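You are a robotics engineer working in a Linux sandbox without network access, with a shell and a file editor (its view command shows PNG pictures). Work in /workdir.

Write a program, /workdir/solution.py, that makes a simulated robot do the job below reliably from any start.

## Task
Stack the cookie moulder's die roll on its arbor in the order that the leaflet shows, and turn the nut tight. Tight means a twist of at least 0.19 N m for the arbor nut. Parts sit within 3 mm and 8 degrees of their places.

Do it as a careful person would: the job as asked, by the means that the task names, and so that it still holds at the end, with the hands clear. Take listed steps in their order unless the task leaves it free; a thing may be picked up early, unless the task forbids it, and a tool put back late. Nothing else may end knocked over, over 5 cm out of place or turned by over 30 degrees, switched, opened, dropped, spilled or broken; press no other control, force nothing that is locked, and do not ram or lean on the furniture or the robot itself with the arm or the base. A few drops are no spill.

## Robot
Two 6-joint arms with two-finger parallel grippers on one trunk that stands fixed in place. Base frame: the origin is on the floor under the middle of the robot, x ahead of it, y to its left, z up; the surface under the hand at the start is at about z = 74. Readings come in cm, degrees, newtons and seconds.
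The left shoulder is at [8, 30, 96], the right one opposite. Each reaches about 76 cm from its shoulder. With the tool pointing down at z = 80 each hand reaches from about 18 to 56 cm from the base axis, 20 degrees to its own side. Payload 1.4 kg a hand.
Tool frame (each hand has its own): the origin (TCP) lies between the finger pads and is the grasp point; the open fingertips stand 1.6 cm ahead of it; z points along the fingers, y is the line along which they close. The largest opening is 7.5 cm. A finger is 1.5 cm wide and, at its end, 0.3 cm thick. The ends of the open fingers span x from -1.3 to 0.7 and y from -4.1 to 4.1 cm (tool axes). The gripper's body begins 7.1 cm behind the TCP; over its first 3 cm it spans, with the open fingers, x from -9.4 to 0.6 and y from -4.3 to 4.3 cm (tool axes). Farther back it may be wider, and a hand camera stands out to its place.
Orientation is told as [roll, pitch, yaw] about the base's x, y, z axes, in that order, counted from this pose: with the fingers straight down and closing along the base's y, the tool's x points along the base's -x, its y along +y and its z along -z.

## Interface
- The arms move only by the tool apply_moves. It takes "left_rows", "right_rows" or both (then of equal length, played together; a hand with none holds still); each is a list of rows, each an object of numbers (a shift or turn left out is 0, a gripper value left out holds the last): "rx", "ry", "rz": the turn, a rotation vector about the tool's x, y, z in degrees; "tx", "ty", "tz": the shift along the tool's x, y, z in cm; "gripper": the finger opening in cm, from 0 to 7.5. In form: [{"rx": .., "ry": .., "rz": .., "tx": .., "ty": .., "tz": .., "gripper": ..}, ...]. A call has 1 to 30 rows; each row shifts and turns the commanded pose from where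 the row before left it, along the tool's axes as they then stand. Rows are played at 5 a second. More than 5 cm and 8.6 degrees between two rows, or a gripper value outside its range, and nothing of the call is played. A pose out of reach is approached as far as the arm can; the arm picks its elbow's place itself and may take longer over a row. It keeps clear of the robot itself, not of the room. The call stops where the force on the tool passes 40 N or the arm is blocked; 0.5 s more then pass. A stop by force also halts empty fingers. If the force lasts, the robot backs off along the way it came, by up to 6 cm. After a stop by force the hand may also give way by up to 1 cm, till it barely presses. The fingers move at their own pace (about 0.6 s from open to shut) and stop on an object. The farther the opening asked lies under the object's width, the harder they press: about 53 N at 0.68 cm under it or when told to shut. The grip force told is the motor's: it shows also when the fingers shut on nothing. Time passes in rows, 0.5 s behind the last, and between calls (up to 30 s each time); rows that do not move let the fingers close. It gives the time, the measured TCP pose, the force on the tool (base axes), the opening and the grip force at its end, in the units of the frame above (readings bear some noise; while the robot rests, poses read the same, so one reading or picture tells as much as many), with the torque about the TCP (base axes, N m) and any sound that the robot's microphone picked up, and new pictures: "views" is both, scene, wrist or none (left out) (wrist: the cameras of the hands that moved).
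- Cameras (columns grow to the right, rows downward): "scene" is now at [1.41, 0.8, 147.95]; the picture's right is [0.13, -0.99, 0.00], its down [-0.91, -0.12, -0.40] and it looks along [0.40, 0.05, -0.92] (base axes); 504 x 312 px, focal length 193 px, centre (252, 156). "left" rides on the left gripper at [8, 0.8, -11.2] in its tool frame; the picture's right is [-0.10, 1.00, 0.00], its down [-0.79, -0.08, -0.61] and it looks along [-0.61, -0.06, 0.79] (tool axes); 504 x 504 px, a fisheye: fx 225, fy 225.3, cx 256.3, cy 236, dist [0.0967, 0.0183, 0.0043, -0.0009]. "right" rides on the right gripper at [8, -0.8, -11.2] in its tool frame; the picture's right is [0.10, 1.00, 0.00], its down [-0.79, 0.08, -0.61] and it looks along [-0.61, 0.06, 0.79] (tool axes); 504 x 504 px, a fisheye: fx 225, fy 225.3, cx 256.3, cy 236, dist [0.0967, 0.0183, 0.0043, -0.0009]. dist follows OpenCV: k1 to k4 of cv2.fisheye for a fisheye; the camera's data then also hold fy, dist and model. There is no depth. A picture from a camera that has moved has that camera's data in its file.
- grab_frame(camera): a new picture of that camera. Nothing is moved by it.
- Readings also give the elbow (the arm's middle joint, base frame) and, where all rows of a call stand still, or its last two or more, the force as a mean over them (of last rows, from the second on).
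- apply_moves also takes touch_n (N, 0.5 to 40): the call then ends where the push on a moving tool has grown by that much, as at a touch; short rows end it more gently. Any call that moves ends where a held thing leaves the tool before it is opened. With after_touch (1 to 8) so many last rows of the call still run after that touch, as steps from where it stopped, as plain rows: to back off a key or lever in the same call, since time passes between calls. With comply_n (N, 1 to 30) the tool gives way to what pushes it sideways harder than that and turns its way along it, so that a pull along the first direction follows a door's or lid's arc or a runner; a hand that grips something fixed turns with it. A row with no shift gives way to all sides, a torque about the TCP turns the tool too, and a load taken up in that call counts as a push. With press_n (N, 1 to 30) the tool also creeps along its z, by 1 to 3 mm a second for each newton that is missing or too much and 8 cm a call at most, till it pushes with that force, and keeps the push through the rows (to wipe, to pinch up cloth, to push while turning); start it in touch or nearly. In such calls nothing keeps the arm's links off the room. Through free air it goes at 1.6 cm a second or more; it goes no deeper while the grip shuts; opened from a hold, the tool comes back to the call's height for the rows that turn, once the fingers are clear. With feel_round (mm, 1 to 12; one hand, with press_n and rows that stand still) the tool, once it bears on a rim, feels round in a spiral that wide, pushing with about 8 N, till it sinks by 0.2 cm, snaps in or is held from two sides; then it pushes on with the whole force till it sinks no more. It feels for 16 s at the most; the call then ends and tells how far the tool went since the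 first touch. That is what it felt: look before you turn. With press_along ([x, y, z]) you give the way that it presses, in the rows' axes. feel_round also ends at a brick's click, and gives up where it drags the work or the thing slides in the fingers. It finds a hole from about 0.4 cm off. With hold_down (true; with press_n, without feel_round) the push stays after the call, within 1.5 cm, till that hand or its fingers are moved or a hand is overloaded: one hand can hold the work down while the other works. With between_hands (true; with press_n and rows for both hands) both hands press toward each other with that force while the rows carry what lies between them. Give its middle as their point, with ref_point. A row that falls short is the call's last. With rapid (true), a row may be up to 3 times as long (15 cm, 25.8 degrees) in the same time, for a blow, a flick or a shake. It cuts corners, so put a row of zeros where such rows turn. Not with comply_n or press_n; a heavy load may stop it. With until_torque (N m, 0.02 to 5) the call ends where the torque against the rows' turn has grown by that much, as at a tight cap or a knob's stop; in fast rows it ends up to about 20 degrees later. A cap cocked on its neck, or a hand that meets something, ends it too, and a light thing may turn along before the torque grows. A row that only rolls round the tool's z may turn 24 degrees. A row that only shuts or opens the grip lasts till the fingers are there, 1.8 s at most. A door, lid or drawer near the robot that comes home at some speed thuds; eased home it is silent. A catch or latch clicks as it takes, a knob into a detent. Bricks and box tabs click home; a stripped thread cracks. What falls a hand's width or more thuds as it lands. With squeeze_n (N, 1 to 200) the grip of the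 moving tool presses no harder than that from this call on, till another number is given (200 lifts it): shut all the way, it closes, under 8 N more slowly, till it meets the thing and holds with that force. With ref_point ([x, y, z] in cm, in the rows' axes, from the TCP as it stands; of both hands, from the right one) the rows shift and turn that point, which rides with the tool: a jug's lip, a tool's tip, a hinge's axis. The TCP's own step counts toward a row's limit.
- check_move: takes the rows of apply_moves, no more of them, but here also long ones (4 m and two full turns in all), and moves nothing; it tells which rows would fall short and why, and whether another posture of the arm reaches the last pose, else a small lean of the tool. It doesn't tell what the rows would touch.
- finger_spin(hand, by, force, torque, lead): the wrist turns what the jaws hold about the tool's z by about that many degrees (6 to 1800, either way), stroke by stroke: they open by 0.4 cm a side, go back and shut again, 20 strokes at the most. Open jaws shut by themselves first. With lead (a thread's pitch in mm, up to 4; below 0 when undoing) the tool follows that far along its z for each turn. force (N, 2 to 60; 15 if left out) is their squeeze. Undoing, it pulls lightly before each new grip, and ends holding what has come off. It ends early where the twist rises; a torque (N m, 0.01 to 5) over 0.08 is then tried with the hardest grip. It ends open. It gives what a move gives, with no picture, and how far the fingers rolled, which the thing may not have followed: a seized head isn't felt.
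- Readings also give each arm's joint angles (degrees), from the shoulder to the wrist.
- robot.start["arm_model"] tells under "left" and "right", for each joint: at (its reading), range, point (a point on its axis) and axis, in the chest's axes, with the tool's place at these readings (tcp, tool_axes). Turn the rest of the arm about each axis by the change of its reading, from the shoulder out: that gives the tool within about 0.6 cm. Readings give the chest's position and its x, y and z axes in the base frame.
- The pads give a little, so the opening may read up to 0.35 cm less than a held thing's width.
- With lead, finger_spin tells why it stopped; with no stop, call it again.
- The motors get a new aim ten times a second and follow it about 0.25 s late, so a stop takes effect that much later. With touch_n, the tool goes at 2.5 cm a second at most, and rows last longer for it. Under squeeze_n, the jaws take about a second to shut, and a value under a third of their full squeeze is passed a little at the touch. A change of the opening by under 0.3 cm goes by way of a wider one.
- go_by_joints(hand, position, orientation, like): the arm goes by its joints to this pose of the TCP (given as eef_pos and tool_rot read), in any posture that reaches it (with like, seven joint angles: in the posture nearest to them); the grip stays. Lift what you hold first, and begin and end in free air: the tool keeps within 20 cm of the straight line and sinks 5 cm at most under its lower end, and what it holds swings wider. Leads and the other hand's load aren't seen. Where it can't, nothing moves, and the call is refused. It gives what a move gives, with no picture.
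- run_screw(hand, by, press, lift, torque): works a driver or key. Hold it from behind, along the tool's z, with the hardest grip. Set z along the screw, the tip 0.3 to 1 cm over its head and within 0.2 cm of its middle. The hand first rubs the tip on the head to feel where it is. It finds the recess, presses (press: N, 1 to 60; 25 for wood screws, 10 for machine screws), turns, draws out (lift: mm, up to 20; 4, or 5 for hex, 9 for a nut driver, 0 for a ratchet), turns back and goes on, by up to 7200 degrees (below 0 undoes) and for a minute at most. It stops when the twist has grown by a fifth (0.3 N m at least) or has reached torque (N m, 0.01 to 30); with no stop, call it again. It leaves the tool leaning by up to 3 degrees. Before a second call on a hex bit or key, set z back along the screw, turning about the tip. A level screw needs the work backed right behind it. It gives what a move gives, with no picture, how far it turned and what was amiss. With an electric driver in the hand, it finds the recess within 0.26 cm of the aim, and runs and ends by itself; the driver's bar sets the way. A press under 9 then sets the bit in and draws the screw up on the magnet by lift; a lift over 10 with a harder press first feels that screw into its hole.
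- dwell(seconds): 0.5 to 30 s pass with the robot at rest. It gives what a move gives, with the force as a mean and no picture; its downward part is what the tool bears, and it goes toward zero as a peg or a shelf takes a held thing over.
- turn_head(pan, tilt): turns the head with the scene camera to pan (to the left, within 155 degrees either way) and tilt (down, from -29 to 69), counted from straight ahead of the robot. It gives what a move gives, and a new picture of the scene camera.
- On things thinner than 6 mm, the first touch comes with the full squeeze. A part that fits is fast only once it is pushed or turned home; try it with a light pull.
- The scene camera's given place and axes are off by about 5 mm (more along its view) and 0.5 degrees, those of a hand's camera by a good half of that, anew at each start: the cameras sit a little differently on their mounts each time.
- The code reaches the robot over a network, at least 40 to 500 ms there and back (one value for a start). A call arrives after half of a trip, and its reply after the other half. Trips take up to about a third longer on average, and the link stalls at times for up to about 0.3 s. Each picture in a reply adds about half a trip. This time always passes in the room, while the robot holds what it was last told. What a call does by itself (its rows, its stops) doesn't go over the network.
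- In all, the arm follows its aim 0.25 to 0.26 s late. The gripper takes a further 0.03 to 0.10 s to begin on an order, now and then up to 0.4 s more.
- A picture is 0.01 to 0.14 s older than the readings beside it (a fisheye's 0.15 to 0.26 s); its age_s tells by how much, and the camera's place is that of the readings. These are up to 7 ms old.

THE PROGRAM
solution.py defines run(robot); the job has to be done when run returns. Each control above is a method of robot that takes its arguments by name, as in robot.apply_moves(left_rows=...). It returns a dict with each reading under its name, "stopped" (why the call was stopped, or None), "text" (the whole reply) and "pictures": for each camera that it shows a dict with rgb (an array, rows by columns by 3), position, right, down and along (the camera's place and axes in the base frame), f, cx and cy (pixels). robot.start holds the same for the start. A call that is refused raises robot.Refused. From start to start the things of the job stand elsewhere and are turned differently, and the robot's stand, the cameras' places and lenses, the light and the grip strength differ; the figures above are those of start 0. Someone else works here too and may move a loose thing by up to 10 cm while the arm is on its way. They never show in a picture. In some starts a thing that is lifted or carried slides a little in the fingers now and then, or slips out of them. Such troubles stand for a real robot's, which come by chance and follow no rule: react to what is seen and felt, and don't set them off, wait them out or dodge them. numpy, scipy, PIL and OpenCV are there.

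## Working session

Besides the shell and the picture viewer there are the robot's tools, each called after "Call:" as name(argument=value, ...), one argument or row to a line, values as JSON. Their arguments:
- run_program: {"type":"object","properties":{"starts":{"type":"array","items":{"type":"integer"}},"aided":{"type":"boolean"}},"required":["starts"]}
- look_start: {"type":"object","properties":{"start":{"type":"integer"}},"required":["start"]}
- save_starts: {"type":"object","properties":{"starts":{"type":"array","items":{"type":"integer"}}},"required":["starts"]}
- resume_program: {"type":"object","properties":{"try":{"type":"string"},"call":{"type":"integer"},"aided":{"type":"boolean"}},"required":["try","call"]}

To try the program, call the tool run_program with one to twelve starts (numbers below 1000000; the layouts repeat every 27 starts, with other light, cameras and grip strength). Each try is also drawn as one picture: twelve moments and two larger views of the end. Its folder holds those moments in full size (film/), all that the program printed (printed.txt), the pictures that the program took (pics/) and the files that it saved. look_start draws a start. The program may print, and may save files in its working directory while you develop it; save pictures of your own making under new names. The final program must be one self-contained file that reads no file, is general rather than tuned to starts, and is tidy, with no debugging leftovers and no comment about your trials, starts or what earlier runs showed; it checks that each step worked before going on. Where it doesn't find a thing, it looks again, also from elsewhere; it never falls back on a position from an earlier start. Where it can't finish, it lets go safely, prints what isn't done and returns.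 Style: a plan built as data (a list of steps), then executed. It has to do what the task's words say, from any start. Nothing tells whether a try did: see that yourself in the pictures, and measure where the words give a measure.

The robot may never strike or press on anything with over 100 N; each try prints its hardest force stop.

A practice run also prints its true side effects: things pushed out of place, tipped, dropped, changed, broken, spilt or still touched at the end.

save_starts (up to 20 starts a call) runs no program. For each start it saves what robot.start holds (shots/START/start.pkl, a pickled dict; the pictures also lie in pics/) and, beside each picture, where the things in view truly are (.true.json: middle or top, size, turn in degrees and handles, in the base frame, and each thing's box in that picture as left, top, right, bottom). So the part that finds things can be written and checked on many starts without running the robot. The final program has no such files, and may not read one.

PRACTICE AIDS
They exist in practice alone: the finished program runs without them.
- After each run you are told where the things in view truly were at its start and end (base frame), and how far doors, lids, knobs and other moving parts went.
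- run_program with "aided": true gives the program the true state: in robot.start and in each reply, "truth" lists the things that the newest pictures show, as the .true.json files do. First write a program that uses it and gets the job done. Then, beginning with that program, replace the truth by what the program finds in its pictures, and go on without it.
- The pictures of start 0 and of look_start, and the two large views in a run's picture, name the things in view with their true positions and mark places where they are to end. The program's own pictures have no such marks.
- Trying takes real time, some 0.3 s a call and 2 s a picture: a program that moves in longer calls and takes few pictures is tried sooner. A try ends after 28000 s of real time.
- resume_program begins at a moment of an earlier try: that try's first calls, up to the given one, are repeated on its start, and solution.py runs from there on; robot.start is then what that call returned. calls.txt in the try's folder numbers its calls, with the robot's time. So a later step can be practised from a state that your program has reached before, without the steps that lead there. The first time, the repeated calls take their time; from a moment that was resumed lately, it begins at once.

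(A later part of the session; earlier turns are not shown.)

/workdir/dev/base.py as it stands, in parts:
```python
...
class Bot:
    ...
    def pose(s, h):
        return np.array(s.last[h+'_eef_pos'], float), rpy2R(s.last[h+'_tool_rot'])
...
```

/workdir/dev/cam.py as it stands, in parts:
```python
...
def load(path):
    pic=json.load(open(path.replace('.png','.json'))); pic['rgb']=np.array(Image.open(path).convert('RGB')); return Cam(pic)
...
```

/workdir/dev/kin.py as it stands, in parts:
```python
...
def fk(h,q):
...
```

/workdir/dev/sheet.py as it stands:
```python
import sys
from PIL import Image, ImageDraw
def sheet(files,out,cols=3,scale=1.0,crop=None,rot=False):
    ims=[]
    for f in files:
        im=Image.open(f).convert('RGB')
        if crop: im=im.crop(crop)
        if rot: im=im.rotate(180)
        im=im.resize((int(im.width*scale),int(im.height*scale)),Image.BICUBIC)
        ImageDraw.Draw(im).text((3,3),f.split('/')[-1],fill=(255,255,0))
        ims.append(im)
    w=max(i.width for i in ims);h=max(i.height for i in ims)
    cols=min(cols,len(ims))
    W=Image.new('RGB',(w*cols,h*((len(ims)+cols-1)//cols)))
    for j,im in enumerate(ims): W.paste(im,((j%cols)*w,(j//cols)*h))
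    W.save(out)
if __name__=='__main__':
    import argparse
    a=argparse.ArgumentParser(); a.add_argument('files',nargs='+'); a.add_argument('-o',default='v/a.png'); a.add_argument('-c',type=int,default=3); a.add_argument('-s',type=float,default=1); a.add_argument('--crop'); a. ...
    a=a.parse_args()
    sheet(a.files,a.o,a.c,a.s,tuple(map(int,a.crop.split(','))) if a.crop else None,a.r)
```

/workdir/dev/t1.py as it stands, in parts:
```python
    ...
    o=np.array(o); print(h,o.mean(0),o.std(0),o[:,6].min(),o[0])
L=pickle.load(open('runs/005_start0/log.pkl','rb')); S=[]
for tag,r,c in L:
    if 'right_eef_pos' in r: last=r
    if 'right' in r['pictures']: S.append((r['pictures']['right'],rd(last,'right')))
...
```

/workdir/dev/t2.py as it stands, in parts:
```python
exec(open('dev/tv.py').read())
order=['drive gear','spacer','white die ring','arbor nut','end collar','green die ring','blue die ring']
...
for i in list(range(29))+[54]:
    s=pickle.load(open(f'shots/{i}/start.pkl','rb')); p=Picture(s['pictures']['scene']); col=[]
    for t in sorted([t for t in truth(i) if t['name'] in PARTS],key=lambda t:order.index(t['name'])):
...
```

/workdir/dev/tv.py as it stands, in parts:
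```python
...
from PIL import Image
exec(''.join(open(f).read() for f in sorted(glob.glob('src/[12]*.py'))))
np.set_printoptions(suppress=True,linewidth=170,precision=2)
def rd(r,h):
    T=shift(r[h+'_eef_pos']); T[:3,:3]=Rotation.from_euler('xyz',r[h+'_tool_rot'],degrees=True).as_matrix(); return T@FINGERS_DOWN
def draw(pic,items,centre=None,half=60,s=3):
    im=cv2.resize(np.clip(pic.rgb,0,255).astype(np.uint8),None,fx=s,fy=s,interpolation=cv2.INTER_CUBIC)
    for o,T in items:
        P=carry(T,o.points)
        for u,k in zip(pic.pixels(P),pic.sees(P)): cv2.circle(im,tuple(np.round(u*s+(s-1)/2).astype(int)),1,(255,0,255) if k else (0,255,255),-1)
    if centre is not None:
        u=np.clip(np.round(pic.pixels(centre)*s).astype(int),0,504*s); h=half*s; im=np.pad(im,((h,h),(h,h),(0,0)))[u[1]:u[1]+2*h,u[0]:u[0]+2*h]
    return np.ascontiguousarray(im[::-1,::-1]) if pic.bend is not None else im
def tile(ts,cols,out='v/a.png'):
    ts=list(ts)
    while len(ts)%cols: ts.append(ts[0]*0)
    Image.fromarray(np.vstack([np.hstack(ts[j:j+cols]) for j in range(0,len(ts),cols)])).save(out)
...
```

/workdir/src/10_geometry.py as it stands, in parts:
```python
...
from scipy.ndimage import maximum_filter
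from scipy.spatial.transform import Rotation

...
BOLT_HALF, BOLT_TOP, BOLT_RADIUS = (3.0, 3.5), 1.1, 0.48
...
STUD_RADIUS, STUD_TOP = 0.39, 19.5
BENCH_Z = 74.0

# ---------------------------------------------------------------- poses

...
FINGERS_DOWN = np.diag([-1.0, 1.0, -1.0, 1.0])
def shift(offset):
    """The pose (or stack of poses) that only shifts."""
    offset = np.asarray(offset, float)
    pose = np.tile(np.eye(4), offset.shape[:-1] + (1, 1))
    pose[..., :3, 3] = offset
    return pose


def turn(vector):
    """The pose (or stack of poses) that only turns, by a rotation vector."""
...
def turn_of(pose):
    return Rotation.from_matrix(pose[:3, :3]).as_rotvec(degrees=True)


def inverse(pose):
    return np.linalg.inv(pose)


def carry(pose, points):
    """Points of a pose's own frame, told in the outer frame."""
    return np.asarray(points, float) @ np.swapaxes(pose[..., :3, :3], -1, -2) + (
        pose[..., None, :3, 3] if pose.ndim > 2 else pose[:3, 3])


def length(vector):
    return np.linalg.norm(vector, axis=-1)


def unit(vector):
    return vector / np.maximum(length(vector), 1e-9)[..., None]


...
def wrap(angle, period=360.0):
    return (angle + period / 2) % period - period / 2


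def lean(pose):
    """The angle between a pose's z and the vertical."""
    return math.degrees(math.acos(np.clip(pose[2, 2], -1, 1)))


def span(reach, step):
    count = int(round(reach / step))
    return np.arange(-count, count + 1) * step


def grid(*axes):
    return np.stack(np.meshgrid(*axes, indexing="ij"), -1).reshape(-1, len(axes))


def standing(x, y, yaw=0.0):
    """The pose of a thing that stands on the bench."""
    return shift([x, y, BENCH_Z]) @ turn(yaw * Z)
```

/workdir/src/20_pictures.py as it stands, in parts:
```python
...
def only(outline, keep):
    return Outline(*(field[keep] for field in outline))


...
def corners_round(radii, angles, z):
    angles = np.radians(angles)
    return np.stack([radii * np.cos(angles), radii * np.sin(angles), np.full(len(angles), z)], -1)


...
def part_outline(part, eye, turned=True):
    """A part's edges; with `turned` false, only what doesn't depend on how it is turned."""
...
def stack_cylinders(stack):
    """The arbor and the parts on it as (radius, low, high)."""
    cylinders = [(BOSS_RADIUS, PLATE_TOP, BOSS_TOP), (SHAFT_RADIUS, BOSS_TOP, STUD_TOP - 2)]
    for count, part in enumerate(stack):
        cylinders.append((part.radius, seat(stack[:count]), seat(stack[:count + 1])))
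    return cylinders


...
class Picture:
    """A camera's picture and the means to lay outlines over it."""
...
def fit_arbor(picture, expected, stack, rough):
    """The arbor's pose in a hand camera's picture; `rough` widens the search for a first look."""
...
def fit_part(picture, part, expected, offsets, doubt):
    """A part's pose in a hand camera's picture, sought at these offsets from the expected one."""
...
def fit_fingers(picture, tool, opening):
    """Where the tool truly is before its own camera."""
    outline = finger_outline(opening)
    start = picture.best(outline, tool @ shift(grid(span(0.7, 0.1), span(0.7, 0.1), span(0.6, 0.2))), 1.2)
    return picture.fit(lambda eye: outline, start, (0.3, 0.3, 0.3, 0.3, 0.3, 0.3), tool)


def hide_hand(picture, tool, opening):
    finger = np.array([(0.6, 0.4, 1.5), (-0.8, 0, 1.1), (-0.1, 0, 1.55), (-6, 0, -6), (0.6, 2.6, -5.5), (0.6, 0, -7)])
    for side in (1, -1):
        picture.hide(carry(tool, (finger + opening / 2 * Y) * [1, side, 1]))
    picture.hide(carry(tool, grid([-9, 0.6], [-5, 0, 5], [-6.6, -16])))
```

View /workdir/start0/pics/000_scene.png

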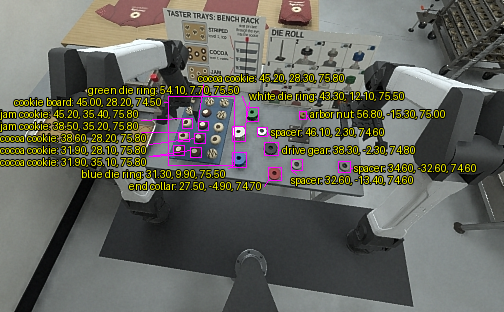

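```bash
cd /workdir; cat dev/e2.py; cat runs/005_start0/printed.txt | cut -c1-200 | head -60; python3 -c "
import json; d=json.load(open('shots/0/pics/000_scene.true.json')); print(d.keys()); [print(t) for t in d['things']]"; ls runs runs/005_start0
```

```text
def tilted(az, tilt, spin=0):
    return Rot.from_euler('z', az, degrees=True).as_matrix() @ Rot.from_euler('y', -tilt, degrees=True).as_matrix() @ rpy2R([0,0,spin])
def run(robot):
    b = Bot(robot)
    def go(h,p,R,**k):
        m=margin(h,p,R)
        if m<1: print('SKIP',p,m); return False
        b.go(h,p,R,**k); return True
    try:
        h='right'
        A=np.array([46.2,-13.8,0])
        go(h,[36,-30,99],tilted(0,15))
        # arbor close views
        for az,t,off,z in [(20,25,0,99),(20,25,0,96),(20,10,0,96),(65,25,0,96),(-25,25,0,96),(20,40,0,96),(20,25,0,92),(20,25,0,99)]:
            if go(h,A+[0,0,z],tilted(az,t)): b.grab(h)
        go(h,[38,-20,100],tilted(0,25))
        for p in [(34.6,-32.6),(32.6,-13.4),(27.5,-4.9),(38.3,-2.3),(31.3,9.9)]:
            az=math.degrees(math.atan2(p[1]+30,p[0]-6))
            go(h,[p[0],p[1],97],tilted(az,25))
            for z in (85,79):
                if go(h,[p[0],p[1],z],tilted(az,25)): b.grab(h)
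            go(h,[p[0],p[1],97],tilted(az,25))
        go(h,[38,-15,102],tilted(20,25))
        go(h,[56.8,-15.3,102],tilted(20,30)); b.grab(h)
        go(h,[38,-15,102],tilted(20,25))
        go(h,[33,-20,100],tilted(20,25))
        # dead band
        p0=np.array([36,-22,98.]); R=tilted(20,25)
        go(h,p0,R)
        for ax in range(3):
            for d in [.2,.4,.6,.8,1.0,.8,.6,.4,.2,0,-.2,-.4,0]:
                p=p0.copy(); p[ax]+=d; go(h,p,R,tag='db')
        # shape
        b.note('head',robot.turn_head(pan=-20,tilt=45))
        for p,R in [([38,-8,118],tilted(60,70)),([30,0,120],tilted(90,80,0)),([32,0,120],tilted(70,80,90)),([32,0,120],tilted(70,80,-90))]:
            if go(h,p,R): b.grab('scene')
    finally:
        save()
go right cmd [ 36 -30  99] [  0. -15.   0.] err [ 0.36  0.03 -0.23] [0.7 0.1 0.1] F [4.3, 0.0, 1.3] J [-0.3, 2.6, 0.0, 99.5, 63.0, 89.3, -0.3] t 1.5 None
go right cmd [ 46.2 -13.8  99. ] [  0. -25.  20.] err [-0.62 -0.26  0.02] [ 0.2  0.9 -0.3] F [-1.9, -1.9, -0.4] J [21.9, 21.6, 0.0, 77.2, 57.1, 90.4, 2.2] t 3.6 None
go right cmd [ 46.2 -13.8  96. ] [  0. -25.  20.] err [-0.08  0.01  0.66] [ 0.6 -0.  -0.2] F [0.3, -0.6, 1.6] J [21.9, 21.8, 0.0, 82.5, 50.6, 90.4, 2.2] t 4.9 None
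go right cmd [ 46.2 -13.8  96. ] [  0. -10.  20.] err [ 0.05 -0.08  0.35] [ 0.1 -0.6 -0.1] F [-7.8, -2.8, -3.2] J [21.8, 38.3, 0.0, 56.2, 74.9, 90.5, 1.9] t 6.6 None
go right cmd [ 46.2 -13.8  96. ] [  0. -25.  65.] err [-0.07 -0.01 -0.54] [-0.8  1.1 -0.1] F [5.6, 2.2, 2.6] J [19.2, 27.4, 0.0, 76.2, 59.7, 72.8, -42.9] t 9.1 None
go right cmd [ 46.2 -13.8  96. ] [  0. -25. -25.] err [-0.08 -0.02  0.23] [ 0.8 -0.6  0.4] F [-5.7, -4.4, -2.7] J [24.8, 25.9, 0.0, 76.9, 59.6, 108.3, 46.8] t 12.8 None
go right cmd [ 46.2 -13.8  96. ] [  0. -40.  20.] err [-0.13  0.05 -0.59] [-0.7  0.9 -0.4] F [-0.2, 1.3, -0.3] J [22.7, 10.7, 0.0, 104.6, 25.9, 92.2, 2.1] t 15.2 None
go right cmd [ 46.2 -13.8  92. ] [  0. -25.  20.] err [0.   0.04 0.3 ] [-0.1 -0.8 -0.1] F [-4.3, -1.9, -0.4] J [22.3, 22.5, 0.0, 91.6, 40.3, 91.4, 2.0] t 16.9 None
go right cmd [ 46.2 -13.8  99. ] [  0. -25.  20.] err [ 0.14  0.06 -0.18] [-0.4 -0.2 -0.1] F [-1.2, -0.4, -1.3] J [22.3, 22.6, 0.0, 76.4, 55.8, 91.4, 2.0] t 18.6 None
go right cmd [ 38 -20 100] [  0. -25.   0.] err [0.39 0.56 0.2 ] [ 0.4 -0.3  1.3] F [3.5, 2.9, 3.1] J [19.5, 1.8, 0.0, 98.6, 55.3, 97.4, 16.8] t 20.5 None
go right cmd [ 34.6 -32.6  97. ] [  0.  -25.   -5.2] err [-0.13 -0.03  0.01] [-0.6  1.  -0.5] F [3.7, 0.0, 1.9] J [-4.8, -9.6, 0.0, 116.3, 49.2, 91.0, 0.6] t 22.2 None
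go right cmd [ 34.6 -32.6  85. ] [  0.  -25.   -5.2] err [ 0.06 -0.09  0.26] [-0.6 -0.1 -0.5] F [-0.1, -0.4, 2.2] J [-4.9, -1.7, 0.0, 137.8, 18.6, 90.9, 0.4] t 23.8 None
go right cmd [ 34.6 -32.6  79. ] [  0.  -25.   -5.2] err [ 0.12 -0.06  0.47] [-0.7 -0.2 -0.4] F [0.2, -0.5, 2.8] J [-4.8, 8.7, 0.0, 144.0, 2.0, 90.9, 0.4] t 25.2 None
go right cmd [ 34.6 -32.6  97. ] [  0.  -25.   -5.2] err [ 0.02 -0.15 -0.47] [-0.7  0.7 -0.2] F [-1.4, -0.2, -3.1] J [-5.0, -9.5, 0.0, 117.3, 47.7, 90.8, 0.1] t 27.5 None
go right cmd [ 32.6 -13.4  97. ] [  0. -25.  32.] err [-0.6  -0.13 -0.36] [-0.4  0.9  0.1] F [-2.5, -2.4, -1.3] J [32.3, -4.6, 0.0, 112.8, 47.9, 89.9, 0.2] t 29.7 None
go right cmd [ 32.6 -13.4  85. ] [  0. -25.  32.] err [-0.05  0.19  0.08] [0.2 0.  0. ] F [-0.3, 1.6, 2.7] J [32.3, 4.3, 0.0, 132.1, 18.6, 90.0, 0.3] t 31.2 None
go right cmd [ 32.6 -13.4  79. ] [  0. -25.  32.] err [0.06 0.36 0.19] [0.2 0.  0.1] F [-0.7, -0.6, 3.2] J [32.4, 14.3, 0.0, 137.5, 3.1, 90.0, 0.3] t 32.7 None
go right cmd [ 32.6 -13.4  97. ] [  0. -25.  32.] err [-0.16  0.09 -0.66] [-0.2  0.6  0.1] F [-0.8, 0.1, -1.9] J [32.2, -3.9, 0.0, 112.8, 46.6, 89.9, 0.2] t 35.0 None
go right cmd [27.5 -4.9 97. ] [  0.  -25.   49.4] err [-0.31 -0.07 -0.06] [0.2 0.1 0.2] F [-1.8, -3.8, -2.5] J [49.7, -1.2, 0.0, 109.1, 47.0, 89.9, 0.1] t 36.5 None
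go right cmd [27.5 -4.9 85. ] [  0.  -25.   49.4] err [-0.39  0.01  0.48] [ 0.4 -0.1  0.3] F [-1.1, -2.2, 2.3] J [49.9, 6.5, 0.0, 128.7, 19.4, 89.9, 0.3] t 38.0 None
go right cmd [27.5 -4.9 79. ] [  0.  -25.   49.4] err [-0.28  0.17  0.46] [ 0.3 -0.1  0.2] F [0.1, 0.0, 3.9] J [49.9, 16.1, 0.0, 134.2, 4.4, 89.9, 0.3] t 39.5 None
go right cmd [27.5 -4.9 97. ] [  0.  -25.   49.4] err [-0.07  0.18 -0.71] [-0.4  0.6  0.2] F [0.9, 0.0, -2.8] J [49.6, 0.3, 0.0, 109.0, 46.4, 89.8, 0.1] t 41.8 None
go right cmd [38.3 -2.3 97. ] [  0.  -25.   40.6] err [-0.17  0.23  0.31] [ 0.5 -0.7  0.3] F [-5.7, -2.7, -3.0] J [41.0, 19.6, 0.0, 84.1, 50.5, 90.1, 0.0] t 43.4 None
go right cmd [38.3 -2.3 85. ] [  0.  -25.   40.6] err [-0.01  0.44  0.7 ] [ 0.2 -0.5  0.3] F [0.1, 0.5, 3.1] J [41.2, 25.9, 0.0, 102.4, 26.3, 90.2, 0.2] t 44.9 None
go right cmd [38.3 -2.3 79. ] [  0.  -25.   40.6] err [0.23 0.47 0.93] [ 0.2 -0.4  0.1] F [1.9, 2.1, 1.7] J [41.0, 32.6, 0.0, 106.8, 15.2, 90.2, 0.2] t 46.4 None
go right cmd [38.3 -2.3 97. ] [  0.  -25.   40.6] err [ 0.1   0.22 -1.03] [-0.7  0.6  0.1] F [-0.8, -1.4, -2.5] J [40.8, 21.7, 0.0, 83.9, 50.3, 90.1, 0.0] t 48.7 None
go right cmd [31.3  9.9 97. ] [  0.  -25.   57.6] err [ 0.18 -0.04  0.36] [ 0.9 -0.5 -0.4] F [-3.7, -7.4, -3.5] J [57.4, 31.0, 0.0, 67.6, 55.4, 90.0, 0.2] t 50.4 None
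go right cmd [31.3  9.9 85. ] [  0.  -25.   57.6] err [0.29 0.12 0.61] [ 0.5 -0.2 -0.5] F [0.8, 0.3, 1.3] J [57.4, 35.5, 0.0, 87.5, 31.5, 90.0, 0.3] t 51.9 None
go right cmd [31.3  9.9 79. ] [  0.  -25.   57.6] err [0.21 0.08 0.71] [ 0.5 -0.2 -0.5] F [0.4, -0.2, 2.7] J [57.5, 40.8, 0.0, 93.2, 20.5, 90.1, 0.3] t 53.4 None
go right cmd [31.3  9.9 97. ] [  0.  -25.   57.6] err [ 0.11 -0.08 -1.09] [-1.   0.7 -0.3] F [0.8, 1.2, -2.7] J [57.4, 33.0, 0.0, 67.3, 56.0, 90.0, 0.1] t 55.7 None
go right cmd [ 38 -15 102] [  0. -25.  20.] err [ 0.43  0.43 -0.16] [0.1 0.1 0.4] F [5.1, 2.8, 1.8] J [25.9, 6.1, 0.0, 90.3, 58.9, 92.2, 4.9] t 58.2 None
SKIP [56.8, -15.3, 102] -7.705143115124379
go right cmd [ 38 -15 102] [  0. -25.  20.] err [ 0.34  0.28 -0.11] [-0.   0.1  0.2] F [1.3, 0.6, 0.2] J [25.7, 5.8, 0.0, 90.5, 58.9, 92.3, 5.0] t 59.5 None
go right cmd [ 33 -20 100] [  0. -25.  20.] err [ 0.04 -0.1   0.02] [-0.6  0.7 -0.5] F [3.3, 1.8, 2.6] J [20.5, -9.1, 0.0, 109.0, 55.9, 90.7, 0.7] t 60.8 None
go right cmd [ 36. -22.  98.] [  0. -25.  20.] err [-0.14 -0.09  0.38] [-0.4 -0.2 -0.6] F [-1.3, 0.8, 0.8] J [14.6, -5.5, 0.0, 109.8, 50.6, 88.3, -4.6] t 62.0 None
db right cmd [ 36.2 -22.   98. ] [  0. -25.  20.] err [-0.31 -0.15  0.21] [-0.4  0.2 -0.6] F [-1.8, 0.9, 0.7] J [14.5, -5.1, 0.0, 109.8, 50.7, 88.3, -4.7] t 62.9 None
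db right cmd [ 36.4 -22.   98. ] [  0. -25.  20.] err [-0.46 -0.14 -0.03] [-0.6  0.6 -0.6] F [-2.5, 0.3, -1.6] J [14.5, -4.6, 0.0, 109.7, 50.7, 88.3, -4.7] t 63.9 None
db right cmd [ 36.6 -22.   98. ] [  0. -25.  20.] err [-0.58 -0.23 -0.13] [-0.6  0.8 -0.5] F [-4.1, -0.5, -1.8] J [14.2, -4.3, 0.0, 109.7, 50.6, 88.1, -4.9] t 64.8 None
db right cmd [ 36.8 -22.   98. ] [  0. -25.  20.] err [-0.57 -0.16 -0.09] [-0.6  0.8 -0.5] F [-3.5, -0.1, -1.1] J [14.2, -3.8, 0.0, 109.2, 50.6, 88.1, -4.9] t 65.7 None
db right cmd [ 37. -22.  98.] [  0. -25.  20.] err [-0.5  -0.21 -0.09] [-0.6  0.8 -0.5] F [-3.7, 0.7, 0.0] J [14.0, -3.3, 0.0, 108.7, 50.6, 88.1, -5.1] t 66.7 None
db right cmd [ 36.8 -22.   98. ] [  0. -25.  20.] err [-0.3  -0.21 -0.08] [-0.6  0.7 -0.6] F [0.2, 0.3, -0.6] J [14.0, -3.3, 0.0, 108.7, 50.6, 88.1, -5.1] t 67.6 None
db right cmd [ 36.6 -22.   98. ] [  0. -25.  20.] err [-0.11 -0.21 -0.08] [-0.6  0.7 -0.6] F [0.0, 0.0, 0.3] J [14.0, -3.4, 0.0, 108.7, 50.6, 88.1, -5.1] t 68.5 None
db right cmd [ 36.4 -22.   98. ] [  0. -25.  20.] err [ 0.07 -0.16 -0.07] [-0.6  0.6 -0.5] F [3.7, 1.9, 0.9] J [14.1, -3.4, 0.0, 108.7, 50.6, 88.1, -5.1] t 69.5 None
db right cmd [ 36.2 -22.   98. ] [  0. -25.  20.] err [ 0.19 -0.18  0.09] [-0.5  0.3 -0.4] F [5.2, 1.4, 3.2] J [14.1, -3.9, 0.0, 108.9, 50.5, 88.0, -5.1] t 70.4 None
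db right cmd [ 36. -22.  98.] [  0. -25.  20.] err [ 0.14 -0.19  0.03] [-0.5  0.4 -0.3] F [3.4, 0.5, 2.3] J [14.2, -4.3, 0.0, 109.4, 50.5, 88.1, -5.1] t 71.3 None
db right cmd [ 35.8 -22.   98. ] [  0. -25.  20.] err [ 0.18 -0.22 -0.01] [-0.5  0.4 -0.3] F [3.1, -0.1, 0.5] J [14.2, -4.6, 0.0, 109.8, 50.5, 88.1, -5.1] t 72.3 None
db right cmd [ 35.6 -22.   98. ] [  0. -25.  20.] err [ 0.07 -0.21 -0.18] [-0.6  0.6 -0.2] F [2.9, -0.4, 1.1] J [14.4, -5.1, 0.0, 110.5, 50.5, 88.1, -5.1] t 73.2 None
db right cmd [ 36. -22.  98.] [  0. -25.  20.] err [-0.31 -0.22 -0.18] [-0.6  0.8 -0.1] F [-0.7, -0.9, -0.7] J [14.3, -5.0, 0.0, 110.4, 50.5, 88.0, -5.1] t 74.1 None
db right cmd [ 36.  -21.8  98. ] [  0. -25.  20.] err [-0.32 -0.32 -0.16] [-0.5  0.7 -0. ] F [-0.2, -0.9, 0.1] J [14.6, -5.0, 0.0, 110.4, 50.5, 88.1, -5.0] t 75.1 None
db right cmd [ 36.  -21.6  98. ] [  0. -25.  20.] err [-0.36 -0.37 -0.16] [-0.5  0.7 -0. ] F [-1.5, -1.6, -1.2] J [14.9, -5.0, 0.0, 110.4, 50.5, 88.1, -4.8] t 76.0 None
db right cmd [ 36.  -21.4  98. ] [  0. -25.  20.] err [-0.4  -0.26 -0.1 ] [-0.3  0.6  0.1] F [-1.3, -1.4, -0.9] J [15.3, -5.0, 0.0, 110.3, 50.5, 88.1, -4.4] t 77.0 None
db right cmd [ 36.  -21.2  98. ] [  0. -25.  20.] err [-0.38 -0.22 -0.05] [-0.2  0.7  0.1] F [-3.3, -2.2, -3.1] J [15.7, -4.9, 0.0, 110.1, 50.5, 88.2, -4.0] t 77.9 None
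db right cmd [ 36. -21.  98.] [  0. -25.  20.] err [-0.42 -0.16 -0.11] [-0.1  0.8  0.3] F [-1.9, -0.7, -1.5] J [16.2, -4.8, 0.0, 110.1, 50.5, 88.2, -3.6] t 78.8 None
db right cmd [ 36.  -21.2  98. ] [  0. -25.  20.] err [-0.41 -0.02 -0.1 ] [-0.1  0.7  0.2] F [0.1, 0.0, 0.4] J [16.0, -4.8, 0.0, 110.1, 50.5, 88.1, -3.7] t 79.8 None
db right cmd [ 36.  -21.4  98. ] [  0. -25.  20.] err [-0.36  0.09 -0.1 ] [-0.1  0.7 -0. ] F [-1.8, 0.3, -1.3] J [15.9, -4.8, 0.0, 110.1, 50.5, 88.1, -3.7] t 80.7 None
db right cmd [ 36.  -21.6  98. ] [  0. -25.  20.] err [-0.32  0.12 -0.08] [-0.1  0.7 -0.2] F [0.4, 1.0, 0.1] J [15.5, -4.8, 0.0, 110.1, 50.5, 88.1, -3.8] t 81.6 None
db right cmd [ 36.  -21.8  98. ] [  0. -25.  20.] err [-0.25  0.11 -0.07] [-0.2  0.7 -0.4] F [-0.7, 1.3, -0.4] J [15.1, -4.7, 0.0, 110.0, 50.5, 88.1, -4.1] t 82.6 None
db right cmd [ 36. -22.  98.] [  0. -25.  20.] err [-0.19  0.03 -0.06] [-0.3  0.6 -0.4] F [0.1, 1.1, -0.2] J [14.7, -4.8, 0.0, 110.0, 50.5, 88.0, -4.5] t 83.5 None
db right cmd [ 36.  -22.2  98. ] [  0. -25.  20.] err [-0.12  0.04 -0.07] [-0.4  0.6 -0.5] F [-0.4, 0.4, -0.1] J [14.3, -4.7, 0.0, 110.0, 50.5, 88.0, -4.9] t 84.4 None
db right cmd [ 36.  -22.4  98. ] [  0. -25.  20.] err [-0.07  0.05 -0.09] [-0.5  0.6 -0.4] F [0.9, 1.8, -0.2] J [14.0, -4.7, 0.0, 110.0, 50.5, 88.0, -5.2] t 85.4 None
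dict_keys(['time_s', 'things'])
{'name': 'drive gear', 'centre': [38.3, -2.3, 74.8], 'size': [5.7, 5.8, 1.6], 'yaw': -16.0, 'tilt': 0, 'foot_top_z': [74.0, 75.6], 'box': [264, 142, 278, 155]}
{'name': 'spacer', 'centre': [34.6, -32.6, 74.6], 'size': [4.2, 4.2, 1.2], 'yaw': 158.0, 'tilt': 0, 'foot_top_z': [74.0, 75.2], 'box': [338, 161, 350, 172]}
{'name': 'blue die ring', 'centre': [31.3, 9.9, 75.5], 'size': [5.5, 5.6, 3.0], 'yaw': -172.0, 'tilt': 0, 'foot_top_z': [74.0, 77.0], 'box': [232, 152, 246, 167]}
{'name': 'spacer', 'centre': [32.6, -13.4, 74.6], 'size': [4.2, 4.2, 1.2], 'yaw': -168.0, 'tilt': 0, 'foot_top_z': [74.0, 75.2], 'box': [291, 159, 302, 170]}
{'name': 'white die ring', 'centre': [43.3, 12.1, 75.5], 'size': [5.5, 5.6, 3.0], 'yaw': 67.0, 'tilt': 0, 'foot_top_z': [74.0, 77.0], 'box': [232, 126, 245, 141]}
{'name': 'spacer', 'centre': [46.1, 2.3, 74.6], 'size': [4.2, 4.2, 1.2], 'yaw': -102.0, 'tilt': 0, 'foot_top_z': [74.0, 75.2], 'box': [257, 127, 267, 136]}
{'name': 'green die ring', 'centre': [54.1, 7.7, 75.5], 'size': [5.5, 5.6, 3.0], 'yaw': 57.0, 'tilt': 0, 'foot_top_z': [74.0, 77.0], 'box': [246, 107, 258, 121]}
{'name': 'end collar', 'centre': [27.5, -4.9, 74.7], 'size': [5.0, 5.0, 1.4], 'yaw': -168.0, 'tilt': 0, 'foot_top_z': [74.0, 75.4], 'box': [268, 167, 281, 180]}
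{'name': 'arbor nut', 'centre': [56.8, -15.3, 75.0], 'size': [3.4, 3.4, 2.0], 'yaw': -145.0, 'tilt': 0, 'foot_top_z': [74.0, 76.0], 'box': [299, 111, 306, 119]}
{'name': 'cocoa cookie', 'centre': [38.6, 28.2, 75.8], 'size': [4.6, 4.6, 1.7], 'yaw': -169.0, 'tilt': 0, 'foot_top_z': [75.0, 76.7], 'box': [194, 133, 205, 143]}
{'name': 'jam cookie', 'centre': [38.5, 35.2, 75.8], 'size': [4.6, 4.6, 1.7], 'yaw': 31.0, 'tilt': 0, 'foot_top_z': [75.0, 76.7], 'box': [178, 132, 189, 141]}
{'name': 'cocoa cookie', 'centre': [45.2, 28.3, 75.8], 'size': [4.6, 4.6, 1.7], 'yaw': 31.0, 'tilt': 0, 'foot_top_z': [75.0, 76.7], 'box': [198, 121, 208, 130]}
{'name': 'cocoa cookie', 'centre': [31.9, 28.1, 75.8], 'size': [4.6, 4.6, 1.7], 'yaw': -147.0, 'tilt': 0, 'foot_top_z': [75.0, 76.7], 'box': [190, 147, 201, 157]}
{'name': 'jam cookie', 'centre': [45.2, 35.4, 75.8], 'size': [4.6, 4.6, 1.7], 'yaw': -73.0, 'tilt': 0, 'foot_top_z': [75.0, 76.7], 'box': [182, 118, 192, 128]}
{'name': 'cookie board', 'centre': [45.0, 28.2, 74.5], 'size': [21.5, 33.5, 1.0], 'yaw': -90.0, 'tilt': 0, 'foot_top_z': [74.0, 75.0], 'box': [168, 96, 234, 165]}
{'name': 'cocoa cookie', 'centre': [31.9, 35.1, 75.8], 'size': [4.6, 4.6, 1.7], 'yaw': 87.0, 'tilt': 0, 'foot_top_z': [75.0, 76.7], 'box': [173, 145, 184, 155]}
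runs:
003_start5
004_start0
005_start0

runs/005_start0:
calls.txt
film
film.png
log.pkl
pics
printed.txt
solution.py
```

```bash
cd /workdir; cat > src/30_kinematics.py <<'EOF'


# ---------------------------------------------------------------- how an arm is built

SIDES = {"left": 1, "right": -1}
LIMITS = np.array([(-148, 173), (-88, 118), (20, 175), (-88, 88), (2, 178), (-118, 118)], float)
UPPER_ARM, FOREARM, WRIST, HAND = 26.4, np.array([-6, 0, 24.5]), 7.4, np.array([4.4, 0, 16.63])


def shoulder(side):
    return np.array([6.0, 30.0 * SIDES[side], 96.0])


def links(side, angles):
    """The poses of forearm, wrist and tool at these joint angles."""
    sign = SIDES[side]
    swing, raise_, bend, nod, roll, spin = np.moveaxis(np.asarray(angles, float)[..., None], -2, 0)
    upper = shift(shoulder(side)) @ turn(-sign * swing * Z) @ shift(2 * X) @ turn(raise_ * Y)
    fore = upper @ shift(UPPER_ARM * Z) @ turn(bend * Y)
    wrist = fore @ shift(FOREARM) @ turn((nod - 180) * Y) @ shift(-WRIST * Z)
    return fore, wrist, wrist @ turn(sign * (roll - 90) * X) @ FINGERS_DOWN @ turn(-sign * spin * Z) @ shift(HAND)


def tool_at(side, angles):
    return links(side, angles)[-1]


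def angles_for(side, tool):
    """The joint angles for a tool pose (or stack of them); out of reach, the elbow's is under its limit."""
    sign = SIDES[side]
    centre = (tool @ shift(-HAND))[..., :3, 3] - shoulder(side)
    swing = np.degrees(np.arctan2(centre[..., 1], centre[..., 0]))
    level = turn(-swing[..., None] * Z) @ tool
    nod = np.arctan2(-level[..., 0, 2], -level[..., 2, 2])
    roll = np.degrees(np.arcsin(np.clip(level[..., 1, 2], -1, 1)))
    out, up = length(centre[..., :2]) - 2 + WRIST * np.sin(nod), centre[..., 2] + WRIST * np.cos(nod)
    fore = length(FOREARM)
    bend = np.arccos(np.clip((out ** 2 + up ** 2 - UPPER_ARM ** 2 - fore ** 2) / (2 * UPPER_ARM * fore), -1, 1))
    raise_ = np.degrees(np.arctan2(out, up) - np.arctan2(fore * np.sin(bend), UPPER_ARM + fore * np.cos(bend)))
    bend, nod = np.degrees(bend + math.atan2(-FOREARM[0], FOREARM[2])), np.degrees(nod)
    rest = inverse(turn(nod[..., None] * Y) @ turn(roll[..., None] * X) @ FINGERS_DOWN) @ level
    spin = np.degrees(np.arctan2(rest[..., 1, 0], rest[..., 0, 0]))
    return np.stack([-sign * swing, raise_, bend, nod + 180 - raise_ - bend, 90 + sign * roll, -sign * spin], -1)


def leeway(angles):
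    """How far the joints are from their nearest limit."""
    return np.minimum(angles - LIMITS[:, 0], LIMITS[:, 1] - angles).min(-1)


def jacobian(side, angles, point):
    """Shift (m) of a point that rides with the tool, and the tool's turn (rad), for each joint's radian."""
    tool = tool_at(side, angles)
    moves = tool_at(side, angles + 0.01 * np.eye(6)) @ inverse(tool)
    shifts = (moves[:, :3, :3] @ point + moves[:, :3, 3] - point) / 100
    return np.c_[shifts, Rotation.from_matrix(moves[:, :3, :3]).as_rotvec()].T / math.radians(0.01)
EOF
sed -i 's#src/\[12\]\*.py#src/[1-4]*.py#' dev/tv.py
cat > dev/t3.py <<'EOF'
exec(open('dev/tv.py').read())
import kin
for h in SIDES:
    q=np.random.uniform([-60,-20,30,-60,50,-100],[60,80,150,60,130,100],(5,6)); T=tool_at(h,q)
    print(np.abs(angles_for(h,T)-q).max(), np.abs(T[0,:3,3]-kin.fk(h,q[0])[0]).max(), np.abs(angles_for(h,T[0])-q[0]).max())
L=pickle.load(open('runs/005_start0/log.pkl','rb')); D=[]
for tag,r,c in L:
    if 'right_eef_pos' not in r or tag=='head': continue
    T=rd(r,'right'); C=shift(c['right'][0]); C[:3,:3]=c['right'][1]; q=angles_for('right',T); lag=angles_for('right',C)-q
    tau=jacobian('right',q,T[:3,3]).T@np.r_[r['right_contact_force'],r['right_ft_torque']]
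    D.append(np.r_[q,lag,tau,tag=='db'])
D=np.array(D)
for j in range(6):
    A=np.c_[np.radians(D[:,6+j]),np.ones(len(D))]; k=np.linalg.lstsq(A,D[:,12+j],rcond=None)[0]; print(j,k,(A@k-D[:,12+j]).std())
dq=np.diff(D[:,:6],axis=0)
for j in range(6):
  for db in(0,1):
    m=D[1:,18]==db; up=m&(dq[:,j]>.15); dn=m&(dq[:,j]<-.15)
    print(j,db,'up %.2f %.2f  down %.2f %.2f'%(D[1:,6+j][up].mean(),D[1:,6+j][up].std(),D[1:,6+j][dn].mean(),D[1:,6+j][dn].std()))
S=[]
for tag,r,c in L:
    if 'right_eef_pos' in r: last=r
    if 'right' in r['pictures']: S.append((r['pictures']['right'],rd(last,'right')))
p=Picture(S[0][0]); T=S[0][1]; ff=fit_fingers(p,T,7.5); hide_hand(p,ff.pose,7.5); A=standing(47,-14); f=fit_arbor(p,A,[],True)
off=angles_for('right',A@inverse(f.pose)@ff.pose)-angles_for('right',T); mount=inverse(ff.pose)@p.pose; print(off)
tiles=[]
for (shot,T),(part,x,y,yaw) in zip(S[8:18],np.repeat(np.array([(SPACER,34.6,-32.6,0),(SPACER,32.6,-13.4,0),(COLLAR,27.5,-4.9,0),(GEAR,38.3,-2.3,-16),(BLUE,31.3,9.9,-172)],object),2,0)):
    tool=tool_at('right',angles_for('right',T)+off); p=Picture(shot,tool@mount); hide_hand(p,tool,7.5); t0=time.time()
    f=fit_part(p,part,standing(x,y),shift(grid(span(2,.15),span(2,.15),span(.6,.6))),(1,1,1,2,2,1))
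    print(part.name,f.pose[:3,3]-[x,y,74],turn_of(f.pose),'true yaw',wrap(yaw,60),'%.2f'%f.found,'%.1fs'%(time.time()-t0))
    tiles.append(draw(p,[(part_outline(part,p.eye(f.pose)),f.pose)],f.pose[:3,3],70,2))
tile(tiles,5)
EOF
python3 dev/t3.py
```

```text
1.2789769243681803e-13 2.1316282072803006e-14 6.394884621840902e-14
4.263256414560601e-14 7.105427357601002e-15 1.4210854715202004e-14
0 [-35.37  -0.06] 0.21492397931121965
1 [3.08 0.04] 0.5919151848055652
2 [-86.79   0.23] 0.6526814371771935
3 [21.92  0.25] 0.691403210432624
4 [1.88 0.03] 0.12619557619381278
5 [-7.14 -0.01] 0.06649174761592756
0 0 up -0.08 0.26  down -0.27 0.11
0 1 up 0.18 0.09  down -0.27 0.11
1 0 up 0.54 0.37  down -0.66 0.66
1 1 up 0.42 0.11  down -0.72 0.03
2 0 up 0.52 0.59  down -0.48 0.38
2 1 up 0.69 0.15  down -0.51 0.19
3 0 up 0.50 0.24  down -0.69 0.56
3 1 up 0.59 0.09  down -0.98 0.06
4 0 up 0.24 0.32  down -0.60 0.29
4 1 up nan nan  down -0.45 0.14
5 0 up 0.13 0.33  down -0.25 0.19
5 1 up 0.35 0.05  down -0.55 0.10
[ 1.88 -1.54  1.83 -2.3   3.15 -3.09]
spacer [ 0.06 -0.06 -0.52] [0.68 0.18 0.  ] true yaw 0.0 0.79 0.1s
spacer [-0.09 -0.03 -0.18] [0.8  0.23 0.  ] true yaw 0.0 0.81 0.1s
spacer [-0.11 -0.63 -0.43] [ 0.15 -0.07  0.  ] true yaw 0.0 0.94 0.1s
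spacer [-0.08 -0.54 -0.3 ] [ 0.43 -0.11 -0.  ] true yaw 0.0 0.84 0.1s
end collar [-0.19 -0.79 -0.34] [-0.23  1.09 -0.  ] true yaw 0.0 0.91 0.1s
end collar [-0.17 -0.77 -0.2 ] [ 0.92  1.05 -0.  ] true yaw 0.0 0.85 0.1s
drive gear [-0.19 -0.59  0.04] [ -0.25   0.37 -16.  ] true yaw -16.0 0.96 0.2s
drive gear [-0.21 -0.58  0.15] [ -0.04   0.34 -15.88] true yaw -16.0 0.86 0.2s
blue die ring [-0.23 -0.59  0.15] [0.38 0.81 7.96] true yaw 8.0 0.91 0.2s
blue die ring [-0.22 -0.58  0.21] [1.02 0.41 7.31] true yaw 8.0 0.82 0.2s/workdir/dev/t3.py:19: RuntimeWarning: Mean of empty slice.
  print(j,db,'up %.2f %.2f  down %.2f %.2f'%(D[1:,6+j][up].mean(),D[1:,6+j][up].std(),D[1:,6+j][dn].mean(),D[1:,6+j][dn].std()))
numpy/_core/_methods.py:144: RuntimeWarning: invalid value encountered in scalar divide
  ret = ret.dtype.type(ret / rcount)
numpy/_core/_methods.py:222: RuntimeWarning: Degrees of freedom <= 0 for slice
  ret = _var(a, axis=axis, dtype=dtype, out=out, ddof=ddof,
numpy/_core/_methods.py:180: RuntimeWarning: invalid value encountered in divide
  arrmean = um.true_divide(arrmean, div, out=arrmean,
numpy/_core/_methods.py:214: RuntimeWarning: invalid value encountered in scalar divide
  ret = ret.dtype.type(ret / rcount)
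```

```bash
cd /workdir; cat > src/40_bench.py <<'EOF'


# ---------------------------------------------------------------- what stands where

# Balls (x, y, z, radius) that enclose the arm's pieces, each in the piece's own frame.
FINGER_BALLS = np.array([(0.1, 0.15, 1.1, 0.5), (-0.3, 0.2, 0.3, 0.85), (-0.8, 0.5, -1.2, 1.2), (-1.2, 0.9, -3, 1.6),
                         (-1, 1.3, -5.3, 1.8), (-3.5, 1.3, -5.3, 1.8), (-6.5, 1.0, -6.6, 1.6)])
BODY_BALLS = np.array([(x, y, -8.9, 1.9) for x in (-1.2, -4.4, -7.6) for y in (-3.2, 0, 3.2)]
                      + [(-4.4, 0, -12, 3.1), (-4.4, 0, -16, 3.3), (8.9, 0, -12.2, 2.7), (5, 0, -12.6, 1.5)])
WRIST_BALLS = np.array([(0, 0, 0, 3.5), (3.5, 0, 0, 3.3), (7, 0, 0, 3.3), (4, 0, 4.5, 3.3), (0, 0, 7.4, 3.8)])
FOREARM_BALLS = np.array([(-6, 0, z, 3.8) for z in (4, 8, 12, 16, 20)])
OPEN = 7.5

Loose = namedtuple("Loose", "part pose")
Load = namedtuple("Load", "part grip")


def hand_balls(opening, load):
    finger = FINGER_BALLS + [0, opening / 2, 0, 0]
    balls = [finger, finger * [1, -1, 1, 1], BODY_BALLS]
    if load:
        half = load.part.height / 2
        ring = corners_round(load.part.radius - half, np.arange(0, 360, 45), half)
        balls.append(np.c_[carry(load.grip, ring), np.full(len(ring), half)])
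    return np.concatenate(balls)


class Bench:
    """The arbor with its stack, the loose parts and the leaflet, as last seen."""

    def __init__(self):
        self.arbor = self.leaflet = None
        self.stack, self.loose = [], []

    def columns(self, but=None):
        """The things in the way as upright cylinders (x, y, radius, top)."""
        foot = self.arbor[:2, 3]
        columns = [(*foot, 5.5, BENCH_Z + BOLT_TOP), (*foot, STUD_RADIUS, BENCH_Z + STUD_TOP)]
        columns += [(*foot, radius, BENCH_Z + top) for radius, _, top in stack_cylinders(self.stack)]
        for thing in self.loose:
            if thing is not but:
                columns.append((*thing.pose[:2, 3], thing.part.radius, BENCH_Z + thing.part.height))
        return np.array(columns)

    def clearance(self, side, angles, opening=OPEN, load=None, but=None, floor=BENCH_Z):
        """How far the arm stays from everything, for each row of joint angles."""
        pieces = list(zip(links(side, np.atleast_2d(angles)), (FOREARM_BALLS, WRIST_BALLS, hand_balls(opening, load))))
        centres = np.concatenate([carry(pose, balls[:, :3]) for pose, balls in pieces], 1)
        radii = np.concatenate([balls[:, 3] for _, balls in pieces])
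        columns = self.columns(but)
        beyond = np.stack([length(centres[..., None, :2] - columns[:, :2]) - columns[:, 2],
                           centres[..., 2:] - columns[:, 3]], -1)
        gaps = [(length(np.maximum(beyond, 0)) + np.minimum(beyond.max(-1), 0)).min(-1), centres[..., 2] - floor]
        behind, _, up = np.moveaxis(carry(inverse(self.leaflet), centres), -1, 0)
        slope = math.radians(LEAFLET_LEAN)
        gaps.append(np.maximum(up * math.sin(slope) - behind * math.cos(slope), up - LEAFLET_TOP))
        gaps.append(length(centres[..., :2]) - TRUNK_RADIUS)
        return (np.min(gaps, 0) - radii).min(-1)

    def route(self, side, start, goal, opening, load, margin):
        """Joint angles to pass through from start to goal, or None."""
        nodes = np.concatenate([[start, goal], escapes(side, start), escapes(side, goal), [READY]])
        room = self.clearance(side, nodes, opening, load)
        keep = (leeway(nodes) > 1) & (room > margin)
        keep[:2] = True
        nodes, room = nodes[keep], np.minimum(room[keep] - 0.1, margin)
        places = tool_at(side, nodes)[:, :3, 3]
        cost = length(places[:, None] - places) + 0.2 * np.abs(nodes[:, None] - nodes).max(-1) + 3
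        free = set()
        while True:
            total, before = dijkstra(cost, indices=0, return_predecessors=True)
            if np.isinf(total[1]):
                return None
            way = [1]
            while way[0]:
                way.insert(0, before[way[0]])
            for a, b in zip(way, way[1:]):
                if (a, b) not in free:
                    steps = np.linspace(nodes[a], nodes[b], int(cost[a, b]))
                    walked = np.linspace(0, cost[a, b], len(steps))
                    needed = np.minimum(np.minimum(room[a] + 0.25 * walked, room[b] + 0.25 * walked[::-1]), margin)
                    if (self.clearance(side, steps, opening, load) < needed).any():
                        cost[a, b] = cost[b, a] = np.inf
                        break
                    free.add((a, b))
            else:
                return nodes[way]


def escapes(side, angles):
    """Postures above, behind and beside this one, with the tool turned as it is."""
    tool = tool_at(side, angles)
    inward = unit((shoulder(side) - tool[:3, 3]) * [1, 1, 0])
    steps = grid([0, 6, 13], [-9, 0, 9], [0, 5, 11, 17, 23]) @ np.array([inward, np.cross(Z, inward), Z])
    return angles_for(side, shift(steps) @ tool)
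EOF
cat > src/50_arm.py <<'EOF'


# ---------------------------------------------------------------- driving an arm

class Trouble(Exception):
    """A step did not work out."""


class Arm:
    """One arm. Its `angles` and `tool` are the readings, corrected by the last sight of the arbor."""

    def __init__(self, robot, side):
        self.robot, self.side = robot, side
        self.offset, self.mount, self.load, self.sighted = np.zeros(6), None, None, False
        self.note(robot.start)
        self.aim, self.lead = self.read, np.array([-DRAG, DRAG])
        self.find_mount(robot.start["pictures"][side])

    @property
    def angles(self):
        return self.read + self.offset

    @property
    def tool(self):
        return tool_at(self.side, self.angles)

    def note(self, reply):
        pose = shift(reply[f"{self.side}_eef_pos"])
        pose[:3, :3] = Rotation.from_euler("xyz", reply[f"{self.side}_tool_rot"], degrees=True).as_matrix()
        self.read = angles_for(self.side, pose @ FINGERS_DOWN)
        self.opening = reply[f"{self.side}_grip_width"]

    def find_mount(self, shot):
        """Tell from the fingers in the camera's picture how the camera sits on the hand."""
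        picture = Picture(shot)
        fit = fit_fingers(picture, tool_at(self.side, self.read), self.opening)
        if self.mount is None or fit.found > self.mount.found:
            self.mount = Fit(inverse(fit.pose) @ picture.pose, fit.found)

    def call(self, rows, **options):
        reply = self.robot.apply_moves(**{f"{self.side}_rows": rows}, **options)
        self.note(reply)
        if reply["stopped"] or f"{self.side} hand out of reach" in reply["text"]:
            self.aim = self.read
            raise Trouble(f"the {self.side} arm was stopped: {reply['stopped'] or 'out of reach'}")
        return reply

    def play(self, aims, **options):
        """Send the motors through these aims, one row for each."""
        for first in range(0, len(aims), 30):
            batch = np.vstack([self.aim, aims[first:first + 30]])
            poses = tool_at(self.side, batch)
            rows = [dict(zip(("tx", "ty", "tz", "rx", "ry", "rz"), map(float, (*step[:3, 3], *turn_of(step)))))
                    for step in inverse(poses[:-1]) @ poses[1:]]
            self.aim = batch[-1]
            self.call(rows, **options)

    def follow(self, path, **options):
        """Go through these postures, leading each joint by what its friction holds it back."""
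        aims, lead, mark = [], self.aim - self.read, self.angles
        lead = np.clip(lead, self.lead[0], self.lead[1])
        for angles in path:
            moves = np.abs(angles - mark) > 0.04
            lead = np.where(moves, np.where(angles > mark, self.lead[1], self.lead[0]), lead)
            mark = np.where(moves, angles, mark)
            aims.append(angles - self.offset + lead)
        self.play(spaced(self.side, np.vstack([self.aim, aims]), 4.8, 8.4), **options)

    def sweep(self, way):
        """Go through free air by way of these postures, gently at both ends."""
        fine = np.vstack([way[0], spaced(self.side, way, 0.25, 0.5)])
        count = len(fine) / 12 + 3
        times = np.linspace(0, 1, int(count) + 1)[1:]
        eased = 0.5 * times + 0.25 * (1 - np.cos(math.pi * times))
        self.follow(fine[np.round(eased * (len(fine) - 1)).astype(int)])

    def glide(self, goal, pace=1.0):
        """Take the tool straight to a pose, `pace` cm to a row."""
        self.follow(self.checked(line(self.tool, goal, pace)))

    def checked(self, tools):
        angles = angles_for(self.side, tools)
        if leeway(angles).min() < -1:
            raise Trouble(f"a pose is out of the {self.side} arm's reach")
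        return angles

    def settle(self, goal, tolerance):
        """Work the joints against their friction until the tool is at the goal; for free air only."""
        wanted, lead, joints = self.checked(goal), self.lead.copy(), np.arange(6)
        for _ in range(8):
            miss = wanted - self.angles
            if length(goal[:3, 3] - self.tool[:3, 3]) < tolerance and np.abs(miss).max() < 0.2 + 2 * tolerance:
                break
            moves, way, before = np.abs(miss) > 0.3 * tolerance / LEVER, (miss > 0).astype(int), self.read
            self.play(spaced(self.side, [self.aim, np.where(moves, wanted - self.offset + lead[way, joints], self.aim)]))
            stuck = np.abs(self.read - before) < 0.03
            lead[way, joints] = np.where(moves, self.aim - self.read + stuck * 0.08 * np.sign(miss), lead[way, joints])
        self.lead += 0.3 * (np.clip(lead, -2 * DRAG, 2 * DRAG) - self.lead)

    def grip(self, opening, **options):
        self.call([{"gripper": float(np.clip(opening, 0, OPEN))}], **options)

    def look(self):
        """The hand camera's picture, with the hand itself left out."""
        shot = self.call([{}], views="wrist")["pictures"][self.side]
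        picture = Picture(shot, self.tool @ self.mount.pose)
        hide_hand(picture, self.tool, self.opening)
        return picture


def line(start, goal, pace):
    """Tool poses on the straight way from start to goal, without the start."""
    spin, way = turn_of(inverse(start) @ goal), goal[:3, 3] - start[:3, 3]
    shares = np.linspace(0, 1, int(max(length(way), length(spin) / 4) / pace) + 2)[1:, None]
    return shift(shares * way) @ start @ turn(shares * spin)


def spaced(side, way, shift_limit=4.8, turn_limit=8.4):
    """The postures after the first, filled in so that the tool's steps keep within the limits."""
    way = np.asarray(way)
    while True:
        poses = tool_at(side, way)
        steps = inverse(poses[:-1]) @ poses[1:]
        turns = np.degrees(Rotation.from_matrix(steps[:, :3, :3]).magnitude())
        counts = np.ceil(np.maximum(length(steps[:, :3, 3]) / shift_limit, turns / turn_limit) + 1e-9).astype(int)
        if counts.max() == 1:
            return way[1:]
        way = np.vstack([way[:1]] + [np.linspace(a, b, count + 1)[1:] for a, b, count in zip(way, way[1:], counts)])
EOF
python3 - <<'EOF'
import re
p='/workdir/src/10_geometry.py'; s=open(p).read()
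s=s.replace("from scipy.spatial","from scipy.sparse.csgraph import dijkstra\nfrom scipy.spatial")
s=s.replace("BENCH_Z = 74.0\n","BENCH_Z = 74.0\nLEAFLET_LEAN, LEAFLET_TOP = 20.0, 26.5\n")
open(p,'w').write(s)
p='/workdir/src/30_kinematics.py'; s=open(p).read()
s=s.replace("np.array([4.4, 0, 16.63])\n","""np.array([4.4, 0, 16.63])
TRUNK_RADIUS = 9.0
DRAG = np.array([0.23, 0.55, 0.55, 0.65, 0.4, 0.4])     # how far friction holds each joint behind its aim
LEVER = np.array([0.85, 0.85, 0.6, 0.4, 0.3, 0.1])      # about how far each joint's degree takes the tool
READY = np.array([0.0, -20, 110, 60, 90, 0])
""")
open(p,'w').write(s)
EOF
cat > dev/t4.py <<'EOF'
exec(open('dev/tv.py').read())
for q in ([0,-20,110,60,90,0],[-35,-20,110,60,90,0],[-35,-30,120,65,90,0]):
    T=tool_at('right',q); print(T[:3,3],lean(T@FINGERS_DOWN),carry(T,[8.9,0,-12.2]))
EOF
python3 dev/t4.py; python3 dev/sheet.py shots/{1,2,3,7,20,24}/pics/000_scene.png -c 3 -s 1 -o v/a.png
```

```text
[ 31.68 -30.   103.8 ] 29.99999999999998 [ 17.87 -30.   109.91]
[ 27.03 -44.73 103.8 ] 29.99999999999998 [ 15.72 -36.81 109.91]
[ 21.95 -41.17 101.22] 25.000000000000004 [ 11.12 -33.58 108.52]
```

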